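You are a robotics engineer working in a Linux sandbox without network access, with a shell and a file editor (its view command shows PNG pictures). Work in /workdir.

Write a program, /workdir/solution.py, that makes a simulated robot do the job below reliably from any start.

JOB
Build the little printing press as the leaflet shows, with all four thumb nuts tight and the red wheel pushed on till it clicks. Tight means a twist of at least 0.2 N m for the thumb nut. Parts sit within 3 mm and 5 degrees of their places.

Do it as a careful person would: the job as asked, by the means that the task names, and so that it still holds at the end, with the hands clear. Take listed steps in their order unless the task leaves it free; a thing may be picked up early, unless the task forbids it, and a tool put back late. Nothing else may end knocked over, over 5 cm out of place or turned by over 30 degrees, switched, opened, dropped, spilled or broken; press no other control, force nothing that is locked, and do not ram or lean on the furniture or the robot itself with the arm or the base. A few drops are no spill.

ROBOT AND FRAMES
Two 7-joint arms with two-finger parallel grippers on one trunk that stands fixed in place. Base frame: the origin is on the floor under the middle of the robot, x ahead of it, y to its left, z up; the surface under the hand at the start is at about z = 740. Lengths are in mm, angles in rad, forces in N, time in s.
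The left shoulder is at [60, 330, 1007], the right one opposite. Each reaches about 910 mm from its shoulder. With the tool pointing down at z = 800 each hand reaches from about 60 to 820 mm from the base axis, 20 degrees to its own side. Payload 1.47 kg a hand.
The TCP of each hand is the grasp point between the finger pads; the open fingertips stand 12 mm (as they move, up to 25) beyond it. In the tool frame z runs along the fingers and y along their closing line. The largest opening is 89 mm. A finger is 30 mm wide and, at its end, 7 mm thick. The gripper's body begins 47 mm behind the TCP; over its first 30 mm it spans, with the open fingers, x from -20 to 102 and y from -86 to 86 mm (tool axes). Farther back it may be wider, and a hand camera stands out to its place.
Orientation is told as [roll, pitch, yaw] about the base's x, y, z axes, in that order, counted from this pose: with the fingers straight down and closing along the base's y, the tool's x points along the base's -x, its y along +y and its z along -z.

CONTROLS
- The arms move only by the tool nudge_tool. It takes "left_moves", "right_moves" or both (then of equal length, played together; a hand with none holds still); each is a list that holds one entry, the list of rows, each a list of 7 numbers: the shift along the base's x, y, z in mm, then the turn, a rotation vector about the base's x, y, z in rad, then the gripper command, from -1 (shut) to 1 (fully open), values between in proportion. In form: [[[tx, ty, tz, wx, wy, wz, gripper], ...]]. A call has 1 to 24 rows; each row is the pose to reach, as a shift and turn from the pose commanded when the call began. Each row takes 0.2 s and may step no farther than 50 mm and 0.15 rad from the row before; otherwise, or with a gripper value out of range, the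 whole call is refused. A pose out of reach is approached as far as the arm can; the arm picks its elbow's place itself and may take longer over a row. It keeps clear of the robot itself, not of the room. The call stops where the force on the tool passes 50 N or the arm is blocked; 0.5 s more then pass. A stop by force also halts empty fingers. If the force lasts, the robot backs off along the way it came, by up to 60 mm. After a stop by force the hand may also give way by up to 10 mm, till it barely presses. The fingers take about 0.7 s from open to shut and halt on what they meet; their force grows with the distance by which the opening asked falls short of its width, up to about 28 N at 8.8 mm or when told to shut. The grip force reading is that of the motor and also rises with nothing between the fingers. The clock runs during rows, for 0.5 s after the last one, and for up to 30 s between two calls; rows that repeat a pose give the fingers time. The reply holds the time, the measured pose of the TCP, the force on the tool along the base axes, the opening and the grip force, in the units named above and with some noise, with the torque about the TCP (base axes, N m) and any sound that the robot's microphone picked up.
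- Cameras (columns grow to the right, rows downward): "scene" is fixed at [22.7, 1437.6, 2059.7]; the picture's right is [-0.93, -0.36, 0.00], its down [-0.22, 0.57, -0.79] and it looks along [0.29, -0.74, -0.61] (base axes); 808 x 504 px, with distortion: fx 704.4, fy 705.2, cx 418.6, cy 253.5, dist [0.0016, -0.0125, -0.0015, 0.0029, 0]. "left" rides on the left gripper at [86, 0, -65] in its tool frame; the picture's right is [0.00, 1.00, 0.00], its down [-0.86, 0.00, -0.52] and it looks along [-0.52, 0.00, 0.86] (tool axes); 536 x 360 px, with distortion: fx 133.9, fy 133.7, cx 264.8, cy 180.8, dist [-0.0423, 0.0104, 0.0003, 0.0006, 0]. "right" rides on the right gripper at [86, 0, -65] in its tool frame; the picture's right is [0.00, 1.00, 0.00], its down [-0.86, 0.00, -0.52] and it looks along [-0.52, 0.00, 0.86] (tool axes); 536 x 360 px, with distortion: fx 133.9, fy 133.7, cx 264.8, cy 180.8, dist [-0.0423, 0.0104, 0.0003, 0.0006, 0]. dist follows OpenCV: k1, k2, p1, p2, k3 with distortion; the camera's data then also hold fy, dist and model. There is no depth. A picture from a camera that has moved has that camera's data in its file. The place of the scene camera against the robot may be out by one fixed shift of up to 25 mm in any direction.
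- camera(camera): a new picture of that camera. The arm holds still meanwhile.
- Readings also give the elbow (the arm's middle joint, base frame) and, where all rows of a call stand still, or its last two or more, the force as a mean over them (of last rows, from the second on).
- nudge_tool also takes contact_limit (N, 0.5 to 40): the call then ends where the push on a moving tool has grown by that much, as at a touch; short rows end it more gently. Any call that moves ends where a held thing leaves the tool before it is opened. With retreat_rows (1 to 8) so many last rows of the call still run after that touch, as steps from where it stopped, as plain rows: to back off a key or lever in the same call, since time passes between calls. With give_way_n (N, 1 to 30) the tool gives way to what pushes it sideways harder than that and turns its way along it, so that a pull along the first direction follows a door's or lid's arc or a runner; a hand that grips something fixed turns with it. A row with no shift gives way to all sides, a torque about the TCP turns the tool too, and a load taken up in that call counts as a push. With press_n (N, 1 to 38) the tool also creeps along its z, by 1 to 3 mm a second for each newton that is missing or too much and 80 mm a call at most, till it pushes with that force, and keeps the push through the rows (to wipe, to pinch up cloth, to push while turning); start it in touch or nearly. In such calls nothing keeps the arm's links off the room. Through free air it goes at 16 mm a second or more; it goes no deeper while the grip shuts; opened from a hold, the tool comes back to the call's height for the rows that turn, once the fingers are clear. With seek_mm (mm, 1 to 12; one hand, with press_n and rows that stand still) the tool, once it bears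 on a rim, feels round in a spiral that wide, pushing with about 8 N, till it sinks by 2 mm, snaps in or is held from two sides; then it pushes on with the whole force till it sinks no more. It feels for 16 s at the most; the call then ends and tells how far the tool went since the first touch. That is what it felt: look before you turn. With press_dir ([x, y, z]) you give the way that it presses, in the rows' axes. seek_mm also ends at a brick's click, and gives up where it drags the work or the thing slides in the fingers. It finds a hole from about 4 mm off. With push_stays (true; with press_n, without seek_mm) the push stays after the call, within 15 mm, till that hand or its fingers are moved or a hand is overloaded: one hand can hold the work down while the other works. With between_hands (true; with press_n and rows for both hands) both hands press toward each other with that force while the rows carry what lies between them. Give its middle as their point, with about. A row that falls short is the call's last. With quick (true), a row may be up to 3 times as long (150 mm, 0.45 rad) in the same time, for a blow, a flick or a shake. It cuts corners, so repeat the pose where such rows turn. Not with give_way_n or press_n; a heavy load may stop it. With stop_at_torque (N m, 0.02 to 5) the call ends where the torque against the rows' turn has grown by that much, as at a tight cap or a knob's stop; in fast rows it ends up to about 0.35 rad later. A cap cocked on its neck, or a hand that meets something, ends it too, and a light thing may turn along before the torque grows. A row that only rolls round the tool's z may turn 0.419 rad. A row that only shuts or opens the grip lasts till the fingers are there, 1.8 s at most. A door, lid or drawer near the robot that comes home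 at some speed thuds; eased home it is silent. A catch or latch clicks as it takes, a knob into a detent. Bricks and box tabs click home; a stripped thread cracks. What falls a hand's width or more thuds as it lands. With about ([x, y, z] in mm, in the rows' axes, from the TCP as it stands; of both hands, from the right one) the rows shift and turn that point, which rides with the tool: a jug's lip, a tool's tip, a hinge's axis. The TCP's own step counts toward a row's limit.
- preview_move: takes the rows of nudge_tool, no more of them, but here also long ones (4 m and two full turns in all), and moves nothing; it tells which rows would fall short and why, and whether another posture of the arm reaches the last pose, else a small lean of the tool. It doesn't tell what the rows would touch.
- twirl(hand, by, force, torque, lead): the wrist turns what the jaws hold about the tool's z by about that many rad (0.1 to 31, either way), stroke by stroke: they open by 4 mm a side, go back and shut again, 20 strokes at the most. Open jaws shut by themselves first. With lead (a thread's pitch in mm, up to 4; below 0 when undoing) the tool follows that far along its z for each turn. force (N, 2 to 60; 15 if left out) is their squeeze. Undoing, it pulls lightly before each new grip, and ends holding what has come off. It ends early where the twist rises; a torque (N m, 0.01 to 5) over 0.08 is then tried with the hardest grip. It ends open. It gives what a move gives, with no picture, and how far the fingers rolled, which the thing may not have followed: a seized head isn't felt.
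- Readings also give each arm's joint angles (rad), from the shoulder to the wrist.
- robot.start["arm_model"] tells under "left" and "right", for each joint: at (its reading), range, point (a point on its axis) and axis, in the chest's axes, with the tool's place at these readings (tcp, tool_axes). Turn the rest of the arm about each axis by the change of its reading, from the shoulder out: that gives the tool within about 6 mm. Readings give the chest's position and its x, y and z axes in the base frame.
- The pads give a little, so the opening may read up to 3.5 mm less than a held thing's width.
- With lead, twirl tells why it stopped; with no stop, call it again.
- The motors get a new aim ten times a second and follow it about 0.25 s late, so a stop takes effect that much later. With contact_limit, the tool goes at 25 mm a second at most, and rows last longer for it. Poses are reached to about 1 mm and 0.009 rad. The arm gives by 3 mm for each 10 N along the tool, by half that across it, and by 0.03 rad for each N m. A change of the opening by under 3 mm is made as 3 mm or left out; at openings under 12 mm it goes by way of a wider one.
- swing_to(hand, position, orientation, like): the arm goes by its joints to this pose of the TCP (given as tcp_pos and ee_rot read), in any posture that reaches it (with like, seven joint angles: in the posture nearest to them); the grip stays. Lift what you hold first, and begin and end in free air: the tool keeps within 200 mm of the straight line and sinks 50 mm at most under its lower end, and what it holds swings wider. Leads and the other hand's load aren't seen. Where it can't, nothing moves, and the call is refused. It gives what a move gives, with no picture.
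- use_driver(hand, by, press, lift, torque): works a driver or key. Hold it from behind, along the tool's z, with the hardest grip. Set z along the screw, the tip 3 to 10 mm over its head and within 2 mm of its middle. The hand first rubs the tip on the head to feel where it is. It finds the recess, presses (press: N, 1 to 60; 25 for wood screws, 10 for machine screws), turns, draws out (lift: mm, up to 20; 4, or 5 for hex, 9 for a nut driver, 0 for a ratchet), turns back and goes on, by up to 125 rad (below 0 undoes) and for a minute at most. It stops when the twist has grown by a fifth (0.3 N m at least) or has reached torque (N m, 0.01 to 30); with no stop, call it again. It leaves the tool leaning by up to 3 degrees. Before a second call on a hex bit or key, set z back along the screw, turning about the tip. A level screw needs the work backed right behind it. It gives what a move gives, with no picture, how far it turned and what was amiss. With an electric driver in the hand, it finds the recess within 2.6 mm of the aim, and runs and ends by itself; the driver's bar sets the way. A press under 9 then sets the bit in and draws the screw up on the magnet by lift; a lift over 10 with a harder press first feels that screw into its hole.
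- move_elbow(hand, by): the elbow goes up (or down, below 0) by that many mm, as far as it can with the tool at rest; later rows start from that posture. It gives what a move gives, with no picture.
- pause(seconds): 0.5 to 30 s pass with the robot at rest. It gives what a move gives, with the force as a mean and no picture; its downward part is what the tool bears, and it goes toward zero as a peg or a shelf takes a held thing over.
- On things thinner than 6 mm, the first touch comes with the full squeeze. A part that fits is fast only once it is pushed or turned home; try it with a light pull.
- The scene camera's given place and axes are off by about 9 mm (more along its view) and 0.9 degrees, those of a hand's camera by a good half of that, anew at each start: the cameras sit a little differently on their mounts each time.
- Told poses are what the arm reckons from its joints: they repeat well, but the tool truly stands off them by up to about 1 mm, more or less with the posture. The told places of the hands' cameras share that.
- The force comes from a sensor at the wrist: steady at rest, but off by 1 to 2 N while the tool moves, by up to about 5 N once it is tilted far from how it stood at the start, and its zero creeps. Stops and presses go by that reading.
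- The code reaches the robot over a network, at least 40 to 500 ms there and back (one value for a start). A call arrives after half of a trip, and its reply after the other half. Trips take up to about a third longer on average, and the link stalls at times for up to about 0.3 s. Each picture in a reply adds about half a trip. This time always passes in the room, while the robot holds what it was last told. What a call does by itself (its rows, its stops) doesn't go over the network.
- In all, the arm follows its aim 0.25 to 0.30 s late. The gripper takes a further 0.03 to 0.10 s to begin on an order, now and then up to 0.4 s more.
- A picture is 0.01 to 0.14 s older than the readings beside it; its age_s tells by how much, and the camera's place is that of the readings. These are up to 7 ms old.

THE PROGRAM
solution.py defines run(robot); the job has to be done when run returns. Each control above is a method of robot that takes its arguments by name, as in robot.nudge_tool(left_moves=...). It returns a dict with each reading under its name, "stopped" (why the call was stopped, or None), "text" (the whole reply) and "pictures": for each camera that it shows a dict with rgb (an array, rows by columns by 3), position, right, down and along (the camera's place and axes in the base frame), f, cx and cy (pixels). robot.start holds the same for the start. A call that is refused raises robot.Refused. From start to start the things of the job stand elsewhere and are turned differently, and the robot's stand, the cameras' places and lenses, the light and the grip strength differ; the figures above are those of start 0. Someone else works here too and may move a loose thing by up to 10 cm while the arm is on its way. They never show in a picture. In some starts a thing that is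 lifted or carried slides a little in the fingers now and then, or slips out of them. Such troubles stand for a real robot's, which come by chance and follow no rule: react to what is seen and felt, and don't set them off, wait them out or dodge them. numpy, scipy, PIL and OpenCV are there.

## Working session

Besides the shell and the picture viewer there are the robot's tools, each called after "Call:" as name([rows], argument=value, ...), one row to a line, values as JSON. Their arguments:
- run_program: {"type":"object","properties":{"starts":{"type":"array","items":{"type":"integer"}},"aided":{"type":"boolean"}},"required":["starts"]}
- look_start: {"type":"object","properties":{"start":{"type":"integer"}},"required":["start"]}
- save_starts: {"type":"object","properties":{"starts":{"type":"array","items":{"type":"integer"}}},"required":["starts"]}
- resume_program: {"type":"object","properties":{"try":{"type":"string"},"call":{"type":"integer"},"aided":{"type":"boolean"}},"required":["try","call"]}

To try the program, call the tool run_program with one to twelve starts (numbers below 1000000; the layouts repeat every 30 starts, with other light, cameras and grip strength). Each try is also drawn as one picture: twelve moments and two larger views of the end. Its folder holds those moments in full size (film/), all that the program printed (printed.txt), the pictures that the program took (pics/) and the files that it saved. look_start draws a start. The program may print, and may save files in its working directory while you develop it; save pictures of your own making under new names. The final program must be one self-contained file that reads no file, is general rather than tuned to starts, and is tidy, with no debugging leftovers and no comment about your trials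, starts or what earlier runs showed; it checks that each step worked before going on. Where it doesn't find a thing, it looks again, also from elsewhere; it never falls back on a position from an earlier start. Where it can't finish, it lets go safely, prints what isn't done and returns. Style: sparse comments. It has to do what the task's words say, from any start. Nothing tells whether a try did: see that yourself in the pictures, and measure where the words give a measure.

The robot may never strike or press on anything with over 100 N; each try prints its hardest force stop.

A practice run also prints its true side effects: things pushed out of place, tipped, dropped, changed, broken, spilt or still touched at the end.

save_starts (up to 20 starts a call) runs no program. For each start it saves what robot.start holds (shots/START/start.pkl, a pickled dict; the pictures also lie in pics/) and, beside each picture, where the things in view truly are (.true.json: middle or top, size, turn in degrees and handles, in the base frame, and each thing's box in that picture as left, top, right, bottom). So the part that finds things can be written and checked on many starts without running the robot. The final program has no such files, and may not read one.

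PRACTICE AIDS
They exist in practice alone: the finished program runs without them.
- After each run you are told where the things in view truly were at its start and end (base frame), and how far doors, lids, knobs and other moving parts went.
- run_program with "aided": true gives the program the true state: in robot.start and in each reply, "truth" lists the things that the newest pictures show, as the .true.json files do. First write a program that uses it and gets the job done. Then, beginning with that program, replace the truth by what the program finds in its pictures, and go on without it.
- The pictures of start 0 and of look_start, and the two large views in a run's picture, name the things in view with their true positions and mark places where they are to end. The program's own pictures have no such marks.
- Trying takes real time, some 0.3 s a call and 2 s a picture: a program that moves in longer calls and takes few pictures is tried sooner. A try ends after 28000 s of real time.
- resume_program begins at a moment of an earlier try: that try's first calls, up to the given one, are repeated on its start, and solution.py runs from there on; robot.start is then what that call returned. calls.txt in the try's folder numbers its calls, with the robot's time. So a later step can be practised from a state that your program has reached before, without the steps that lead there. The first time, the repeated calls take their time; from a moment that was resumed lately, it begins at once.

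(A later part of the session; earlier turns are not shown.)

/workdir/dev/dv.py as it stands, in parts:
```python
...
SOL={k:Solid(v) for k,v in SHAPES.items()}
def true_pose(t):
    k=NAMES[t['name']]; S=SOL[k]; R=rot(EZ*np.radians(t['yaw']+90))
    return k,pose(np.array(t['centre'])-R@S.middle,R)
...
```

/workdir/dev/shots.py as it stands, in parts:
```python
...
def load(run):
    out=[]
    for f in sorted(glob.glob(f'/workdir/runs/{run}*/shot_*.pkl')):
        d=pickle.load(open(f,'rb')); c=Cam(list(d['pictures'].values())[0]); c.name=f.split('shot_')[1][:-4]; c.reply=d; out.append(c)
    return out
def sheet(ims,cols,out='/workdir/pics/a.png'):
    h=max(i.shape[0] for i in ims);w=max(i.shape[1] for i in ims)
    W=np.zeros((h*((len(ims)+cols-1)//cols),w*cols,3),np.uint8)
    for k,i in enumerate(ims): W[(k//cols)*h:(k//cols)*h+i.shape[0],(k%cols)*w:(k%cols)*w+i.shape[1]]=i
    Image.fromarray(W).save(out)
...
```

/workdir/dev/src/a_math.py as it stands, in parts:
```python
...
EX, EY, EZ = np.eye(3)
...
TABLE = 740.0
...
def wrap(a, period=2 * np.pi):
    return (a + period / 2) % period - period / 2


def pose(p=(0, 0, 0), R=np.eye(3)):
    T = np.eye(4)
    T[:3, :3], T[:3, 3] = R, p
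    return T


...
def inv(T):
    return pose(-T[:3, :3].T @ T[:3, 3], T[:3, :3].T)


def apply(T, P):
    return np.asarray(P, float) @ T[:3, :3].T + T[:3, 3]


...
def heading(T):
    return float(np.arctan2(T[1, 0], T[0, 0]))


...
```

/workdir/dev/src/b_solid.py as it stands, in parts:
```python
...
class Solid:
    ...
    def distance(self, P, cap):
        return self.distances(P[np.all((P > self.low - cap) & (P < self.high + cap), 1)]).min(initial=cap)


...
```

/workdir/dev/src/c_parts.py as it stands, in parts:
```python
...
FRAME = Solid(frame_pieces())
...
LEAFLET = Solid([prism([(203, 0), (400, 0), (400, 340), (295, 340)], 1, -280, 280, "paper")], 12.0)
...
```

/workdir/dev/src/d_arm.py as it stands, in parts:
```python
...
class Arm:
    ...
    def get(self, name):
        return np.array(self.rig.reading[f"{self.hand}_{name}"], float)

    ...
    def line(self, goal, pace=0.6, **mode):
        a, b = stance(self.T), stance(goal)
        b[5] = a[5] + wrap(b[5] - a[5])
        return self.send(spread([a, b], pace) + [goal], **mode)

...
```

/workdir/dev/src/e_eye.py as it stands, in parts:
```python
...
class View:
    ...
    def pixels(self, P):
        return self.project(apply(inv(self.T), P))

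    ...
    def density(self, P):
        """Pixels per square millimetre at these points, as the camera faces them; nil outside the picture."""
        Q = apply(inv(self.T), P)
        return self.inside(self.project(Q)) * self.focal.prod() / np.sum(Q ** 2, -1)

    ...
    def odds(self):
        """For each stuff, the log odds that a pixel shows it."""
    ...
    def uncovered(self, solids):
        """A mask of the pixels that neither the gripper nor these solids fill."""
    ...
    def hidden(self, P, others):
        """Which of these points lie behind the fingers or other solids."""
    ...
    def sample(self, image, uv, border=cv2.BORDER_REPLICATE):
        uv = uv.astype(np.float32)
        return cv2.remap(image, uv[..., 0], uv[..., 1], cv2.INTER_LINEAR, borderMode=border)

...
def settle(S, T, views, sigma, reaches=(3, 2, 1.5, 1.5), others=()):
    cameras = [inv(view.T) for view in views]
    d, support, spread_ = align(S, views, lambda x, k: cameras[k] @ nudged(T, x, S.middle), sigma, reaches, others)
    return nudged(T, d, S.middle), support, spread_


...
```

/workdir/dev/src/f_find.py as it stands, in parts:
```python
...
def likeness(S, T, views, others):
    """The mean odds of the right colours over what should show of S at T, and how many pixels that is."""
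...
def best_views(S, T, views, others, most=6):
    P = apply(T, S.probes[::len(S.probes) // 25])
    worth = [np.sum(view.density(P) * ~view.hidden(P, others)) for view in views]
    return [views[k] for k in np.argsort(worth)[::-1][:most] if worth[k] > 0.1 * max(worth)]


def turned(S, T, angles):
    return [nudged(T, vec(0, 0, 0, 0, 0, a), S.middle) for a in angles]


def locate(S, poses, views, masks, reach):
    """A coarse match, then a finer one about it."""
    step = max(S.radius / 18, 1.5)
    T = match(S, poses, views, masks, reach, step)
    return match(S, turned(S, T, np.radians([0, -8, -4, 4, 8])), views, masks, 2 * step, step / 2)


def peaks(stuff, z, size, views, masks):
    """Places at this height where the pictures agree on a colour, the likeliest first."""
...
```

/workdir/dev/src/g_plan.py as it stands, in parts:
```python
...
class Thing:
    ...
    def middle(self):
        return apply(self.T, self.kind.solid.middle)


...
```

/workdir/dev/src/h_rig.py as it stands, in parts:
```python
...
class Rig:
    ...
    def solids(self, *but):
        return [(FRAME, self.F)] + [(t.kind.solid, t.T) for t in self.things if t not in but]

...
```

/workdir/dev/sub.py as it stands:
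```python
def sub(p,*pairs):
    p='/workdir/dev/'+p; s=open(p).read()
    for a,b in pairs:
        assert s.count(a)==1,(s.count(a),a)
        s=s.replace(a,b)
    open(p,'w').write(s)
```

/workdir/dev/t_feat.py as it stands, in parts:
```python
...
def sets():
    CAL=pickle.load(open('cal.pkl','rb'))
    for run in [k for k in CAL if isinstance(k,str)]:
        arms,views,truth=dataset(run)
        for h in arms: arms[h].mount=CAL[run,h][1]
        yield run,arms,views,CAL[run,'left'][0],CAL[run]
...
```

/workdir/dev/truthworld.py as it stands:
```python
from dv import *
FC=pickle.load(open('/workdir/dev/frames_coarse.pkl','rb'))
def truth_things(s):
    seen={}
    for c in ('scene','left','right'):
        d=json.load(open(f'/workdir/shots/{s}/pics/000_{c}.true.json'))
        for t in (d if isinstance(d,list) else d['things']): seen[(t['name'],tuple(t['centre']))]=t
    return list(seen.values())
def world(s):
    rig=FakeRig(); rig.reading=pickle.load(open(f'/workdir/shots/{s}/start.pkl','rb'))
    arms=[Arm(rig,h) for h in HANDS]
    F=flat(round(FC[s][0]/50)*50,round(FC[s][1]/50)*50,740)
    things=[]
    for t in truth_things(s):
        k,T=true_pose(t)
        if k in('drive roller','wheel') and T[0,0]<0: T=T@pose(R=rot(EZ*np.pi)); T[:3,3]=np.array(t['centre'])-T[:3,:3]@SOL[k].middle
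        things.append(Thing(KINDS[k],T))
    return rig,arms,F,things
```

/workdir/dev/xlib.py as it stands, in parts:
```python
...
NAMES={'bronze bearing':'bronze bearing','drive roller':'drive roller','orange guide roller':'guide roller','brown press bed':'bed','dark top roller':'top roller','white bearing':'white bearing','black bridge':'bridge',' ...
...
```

View /workdir/pics/a.png

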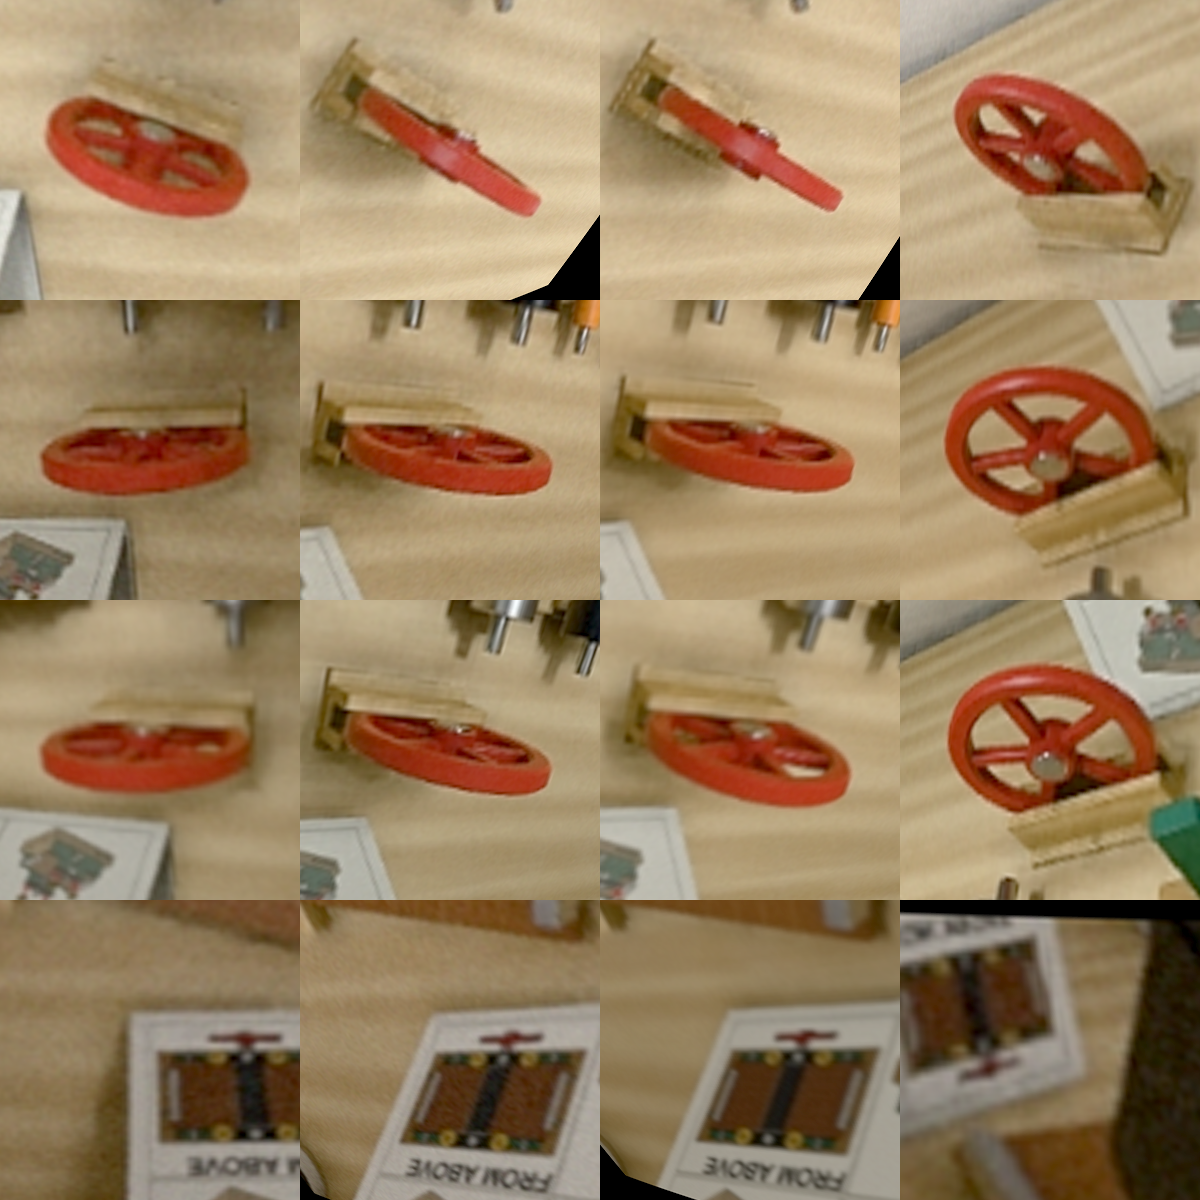

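```bash
cd /workdir/dev; export OMP_NUM_THREADS=1 OPENBLAS_NUM_THREADS=1; cat >> src/f_find.py <<'E'


def bareness(S, T, views, others):
    """What share of the table round about S looks like bare wood."""
    a = np.arange(24) * np.pi / 12
    u, P = np.c_[np.cos(a), np.sin(a), 0 * a], apply(T, S.corners)
    ring = np.vstack([P[(P @ u.T).argmax(0)] + u * d for d in (7, 16)]) * (1, 1, 0) + TABLE * EZ
    bare = count = 1e-6
    for view in views:
        uv = view.pixels(ring[None])
        weight = view.density(ring) * ~view.hidden(ring, [(S, T), *others])
        bare += weight @ (np.maximum(view.sample(view.odds["table"], uv), view.sample(view.odds["wood"], uv) - 1)[0] > -0.5)
        count += weight.sum()
    return bare / count
E
cat > t_find.py <<'E'
from dv import *
from t_feat import sets
INFO={'wheel':('red',40,6,1),'bed':('brown',90,16,1),'top roller':('rubber',40,8,1),'guide roller':('orange',18,8,2),'drive roller':('steel',36,8,1),'bridge':('black',20,0,2),'white bearing':('white',22,0,2),'thumb nut':('yellow',22,0,4),'bronze bearing':('bronze',22,0,2)}
def find(name,views,solids,most):
    S=SOL[name]; stuff,size,shelf,_=INFO[name]; z=TABLE+shelf-S.low[2]+S.middle[2]
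    masks={v:v.uncovered(solids) for v in views}; found=[]; solids=list(solids)
    for p in itertools.islice(peaks(stuff,z,size,views,masks.values()),40):
        if len(found)>=most: break
        if any(S.distance(apply(inv(f[0]),p[None]),10)<8 for f in found): continue
        T=pose(p-S.middle); near=best_views(S,T,views,solids)
        if not near: continue
        yaws=np.radians(range(0,1 if name=='thumb nut' else 180,12))
        T0=locate(S,turned(S,T,yaws),near,[masks[v] for v in near],max(0.8*S.radius,14))
        near=best_views(S,T0,views,solids); opts=[]
        if not near: continue
        sg=[3,3,1,.01,.01,.1] if not shelf else [3,3,4,.03,.03,.06] if name!='bed' else [4,4,6,.1,.1,.06]
        for T in turned(S,T0,[0,np.pi][:1+(name in('wheel','drive roller'))]):
            if name=='drive roller': T=locate(S,[T],near,[masks[v] for v in near],30)
            T,sup,_=settle(S,T,near,sg,(4,3,2,1.5) if name!='bed' else (8,5,3,2,1.5),solids)
            col,n=likeness(S,T,near,solids); opts.append((col,sup,n,T))
        opts.sort(key=lambda o:-o[0]); col,sup,n,T=opts[0]; b=bareness(S,T,near,solids)
        found.append((T,sup,col,n,opts[-1][0],b))
        if sup>0.35 and col>0.7:
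            solids.append((S,T))
            for v in masks: masks[v]=masks[v]*v.uncovered([(S,T)])
    return found
if __name__=='__main__':
  R=[]
  for run,arms,views,F,ref in list(sets())[int(sys.argv[1])::2]:
    V=[v for v in views if 'start' not in v.name]; solids=[(FRAME,F),(LEAFLET,F)]; t0=time.time()
    for name,(stuff,size,shelf,count) in INFO.items():
        found=find(name,V,solids,count+2); S=SOL[name]
        tr=[T for k,T,_,_ in ref if k==name]; hit=set()
        for T,sup,col,n,flip,b in found:
            d=[np.linalg.norm(apply(T,S.middle)-apply(G,S.middle)) for G in tr]; j=int(np.argmin(d)); ok=d[j]<12
            dy=np.degrees(wrap(heading(T)-heading(tr[j]),np.pi)) if name!='thumb nut' else 0
            R.append((name,run,ok,sup,col,n,d[j],dy,col-flip,T[0,0],apply(T,S.middle),b))
            if ok and j not in hit: hit.add(j); solids.append((S,T))
        if len(hit)<len(tr): print('MISSED',run,name,[tr[j][:3,3] for j in range(len(tr)) if j not in hit])
  pickle.dump(R,open(f'find{sys.argv[1]}.pkl','wb'))
E
cat > t_find2.py <<'E'
import pickle,numpy as np
np.set_printoptions(suppress=True,linewidth=200,precision=2)
R=pickle.load(open('find0.pkl','rb'))+pickle.load(open('find1.pkl','rb'))
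for k in dict.fromkeys(r[0] for r in R):
    T=np.array([r[3:10]+r[11:] for r in R if r[0]==k and r[2]]); Fa=[r for r in R if r[0]==k and not r[2]]
    print(k,len(T),'sup',np.percentile(T[:,0],[0,50]),'col',np.percentile(T[:,1],[0,50]),'bare',np.percentile(T[:,7],[0,50]),'d',np.percentile(T[:,3],[50,100]),'yaw',np.percentile(abs(T[:,4]),[50,90,100]))
    if k in('wheel','drive roller'): print('   flip',T[:,5]*np.sign(T[:,6]))
    print('   false',len(Fa),[(r[1][-2:],round(r[3],2),round(r[4],1),round(r[11],2),r[10].round().tolist()[:2]) for r in sorted(Fa,key=lambda r:-r[3]-r[4]/5-r[11]/2)[:3]])
E
time (python t_find.py 0 > o0.txt & python t_find.py 1 > o1.txt; wait); cat o0.txt o1.txt; python t_find2.py | sed 's/np.float64//g'
```

```text
wheel 15 sup [0.1  0.45] col [0.91 2.55] bare [0.95 0.98] d [ 1.28 11.64] yaw [0.59 1.45 4.53]
   flip [ 0.06 -0.09  0.06 -0.03 -0.07 -0.03 -0.01 -0.04 -0.02 -0.   -0.   -0.07 -0.01 -0.22  0.05]
   false 17 [('t9', 0.09, (0.8), (1.0), [881.0, -549.0]), ('12', 0.09, (0.6), (0.91), [251.0, 539.0]), ('t4', 0.04, (0.4), (1.0), [878.0, -563.0])]
bed 12 sup [0.47 0.56] col [2.61 2.74] bare [0.99 1.  ] d [1.85 6.61] yaw [0.25 0.59 0.8 ]
   false 11 [('t5', 0.19, (2.1), (1.0), [827.0, 605.0]), ('t5', 0.19, (1.9), (1.0), [793.0, 604.0]), ('t2', 0.23, (1.9), (0.97), [850.0, 560.0])]
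top roller 12 sup [0.59 0.65] col [2.3  2.49] bare [0.94 0.96] d [1.71 2.37] yaw [0.27 0.5  0.52]
   false 24 [('t0', 0.27, (1.5), (0.86), [792.0, 606.0]), ('t5', 0.26, (1.7), (0.77), [740.0, 559.0]), ('t1', 0.25, (1.1), (1.0), [795.0, 557.0])]
guide roller 24 sup [0.51 0.58] col [2.37 2.55] bare [0.95 0.99] d [0.66 2.04] yaw [0.25 0.6  0.85]
   false 3 [('t2', 0.08, (1.0), (1.0), [290.0, 566.0]), ('t2', 0.07, (1.0), (1.0), [290.0, 565.0]), ('28', 0.08, (1.0), (0.99), [293.0, 551.0])]
drive roller 12 sup [0.44 0.59] col [1.8 2.1] bare [0.99 1.  ] d [0.57 1.71] yaw [0.2  0.55 0.75]
   flip [0.23 0.24 0.3  0.3  0.33 0.38 0.32 0.39 0.34 0.41 0.37 0.36]
   false 24 [('t5', 0.23, (2.0), (0.87), [706.0, 617.0]), ('t1', 0.14, (2.1), (0.96), [570.0, 619.0]), ('t1', 0.09, (2.0), (0.99), [542.0, 614.0])]
bridge 24 sup [0.55 0.67] col [1.79 2.29] bare [0.98 1.  ] d [0.36 2.01] yaw [0.04 0.29 0.44]
   false 12 [('17', 0.15, (2.7), (0.11), [521.0, -798.0]), ('17', 0.12, (2.7), (0.12), [745.0, -797.0]), ('t4', 0.19, (2.0), (0.0), [528.0, -780.0])]
white bearing 24 sup [0.51 0.59] col [1.7  2.61] bare [0.97 1.  ] d [0.59 3.02] yaw [0.29 0.55 0.78]
   false 22 [('t5', 0.62, (3.0), (0.96), [881.0, -429.0]), ('t2', 0.35, (2.9), (0.99), [855.0, -441.0]), ('t7', 0.28, (2.7), (0.88), [887.0, -399.0])]
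thumb nut 48 sup [0.55 0.66] col [1.22 2.43] bare [0.84 1.  ] d [0.43 2.28] yaw [0. 0. 0.]
   false 22 [('17', 0.18, (2.1), (0.95), [743.0, -374.0]), ('12', 0.34, (1.1), (0.99), [592.0, 3.0]), ('t1', 0.3, (1.2), (0.99), [446.0, -211.0])]
bronze bearing 24 sup [0.4  0.63] col [0.97 2.18] bare [0.87 1.  ] d [0.49 2.76] yaw [0.35 0.9  1.69]
   false 23 [('17', 0.24, (2.1), (0.98), [744.0, -374.0]), ('18', 0.32, (1.2), (1.0), [747.0, -234.0]), ('t0', 0.42, (0.7), (0.97), [741.0, -315.0])]
real	0m54.881s
user	1m44.627s
sys	0m1.558s
```

```bash
cd /workdir/dev; export OMP_NUM_THREADS=1 OPENBLAS_NUM_THREADS=1; cat > v3.py <<'E'
from truthworld import *
from t_feat import sets
for s in range(30):
    rig,arms,F,things=world(s)
    for t in things:
        d=t.middle-F[:3,3]
        if d[0]>172: print(s,t.kind.name,d[:2].round(),F[:2,3])
ims=[]
for run,arms,views,F,ref in sets():
    V=views[2:]; g=np.stack(np.meshgrid(np.arange(1150,250,-3.),np.arange(800,-900,-3.),[TABLE],indexing='ij'),-1)[:,:,0]
    A=[];W=[]
    for v in V:
        uv=v.pixels(g); A.append(v.sample(v.rgb,uv)); W.append(v.density(g)**2*v.sample(v.uncovered([]),uv)+1e-9)
    A=np.array(A);W=np.array(W)[...,None]; im=gam(((A*W).sum(0)/W.sum(0)*255).astype(np.uint8)).copy()
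    px=lambda x,y:(int((800-y)/3),int((1150-x)/3))
    cv2.line(im,px(F[0,3]+203,F[1,3]-280),px(F[0,3]+203,F[1,3]+280),(255,0,0),1); cv2.rectangle(im,px(300,-770),px(910,600),(0,0,255),1); ims.append(im)
sheet(ims,3)
E
python v3.py
```

```text
Traceback (most recent call last):
  File "/workdir/dev/v3.py", line 4, in <module>
    rig,arms,F,things=world(s)
                      ~~~~~^^^
  File "/workdir/dev/truthworld.py", line 15, in world
    k,T=true_pose(t)
        ~~~~~~~~~^^^
  File "/workdir/dev/dv.py", line 25, in true_pose
    k=NAMES[t['name']]; S=SOL[k]; R=rot(EZ*np.radians(t['yaw']+90))
      ~~~~~^^^^^^^^^^^
KeyError: 'roller rest'
```

View /workdir/pics/a.png

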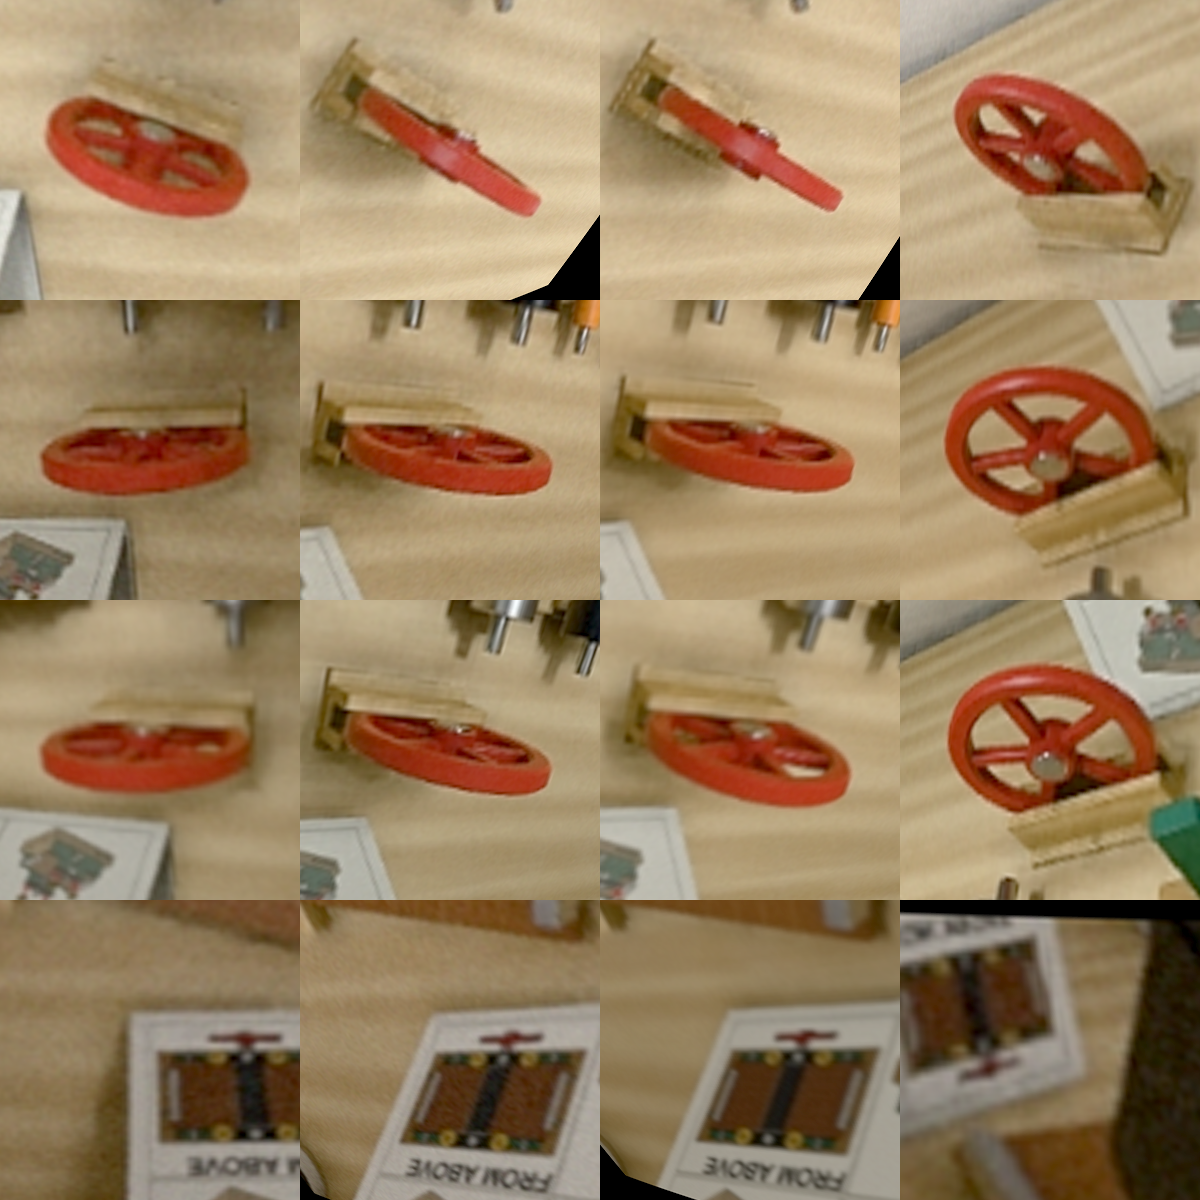

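```bash
cd /workdir/dev; export OMP_NUM_THREADS=1 OPENBLAS_NUM_THREADS=1; python - <<'E'
from sub import sub
sub('truthworld.py',("        k,T=true_pose(t)\n","        if t['name'] not in NAMES: print('   other',s,t['name'],t['centre'],t.get('size')); continue\n        k,T=true_pose(t)\n"))
E
python v3.py | sort | head -50
```

```text
   other 1 roller rest [670.0, 141.0, 748.0] [250.0, 80.0, 16.0]
   other 11 roller rest [683.0, 174.0, 748.0] [250.0, 80.0, 16.0]
   other 14 roller rest [689.0, 268.0, 748.0] [250.0, 80.0, 16.0]
   other 15 roller rest [627.0, 232.0, 748.0] [250.0, 80.0, 16.0]
   other 4 roller rest [636.0, 276.0, 748.0] [250.0, 80.0, 16.0]
12 wheel [175. 225.] [ 700. -100.]
13 wheel [176. 228.] [650.   0.]
25 thumb nut [186. 262.] [650.   0.]
26 bronze bearing [176. -42.] [ 650. -150.]
28 bed [ 205. -315.] [ 650. -200.]
28 thumb nut [178. 316.] [ 650. -200.]
5 wheel [183. 217.] [ 650. -150.]
8 thumb nut [228. 319.] [ 650. -150.]
```

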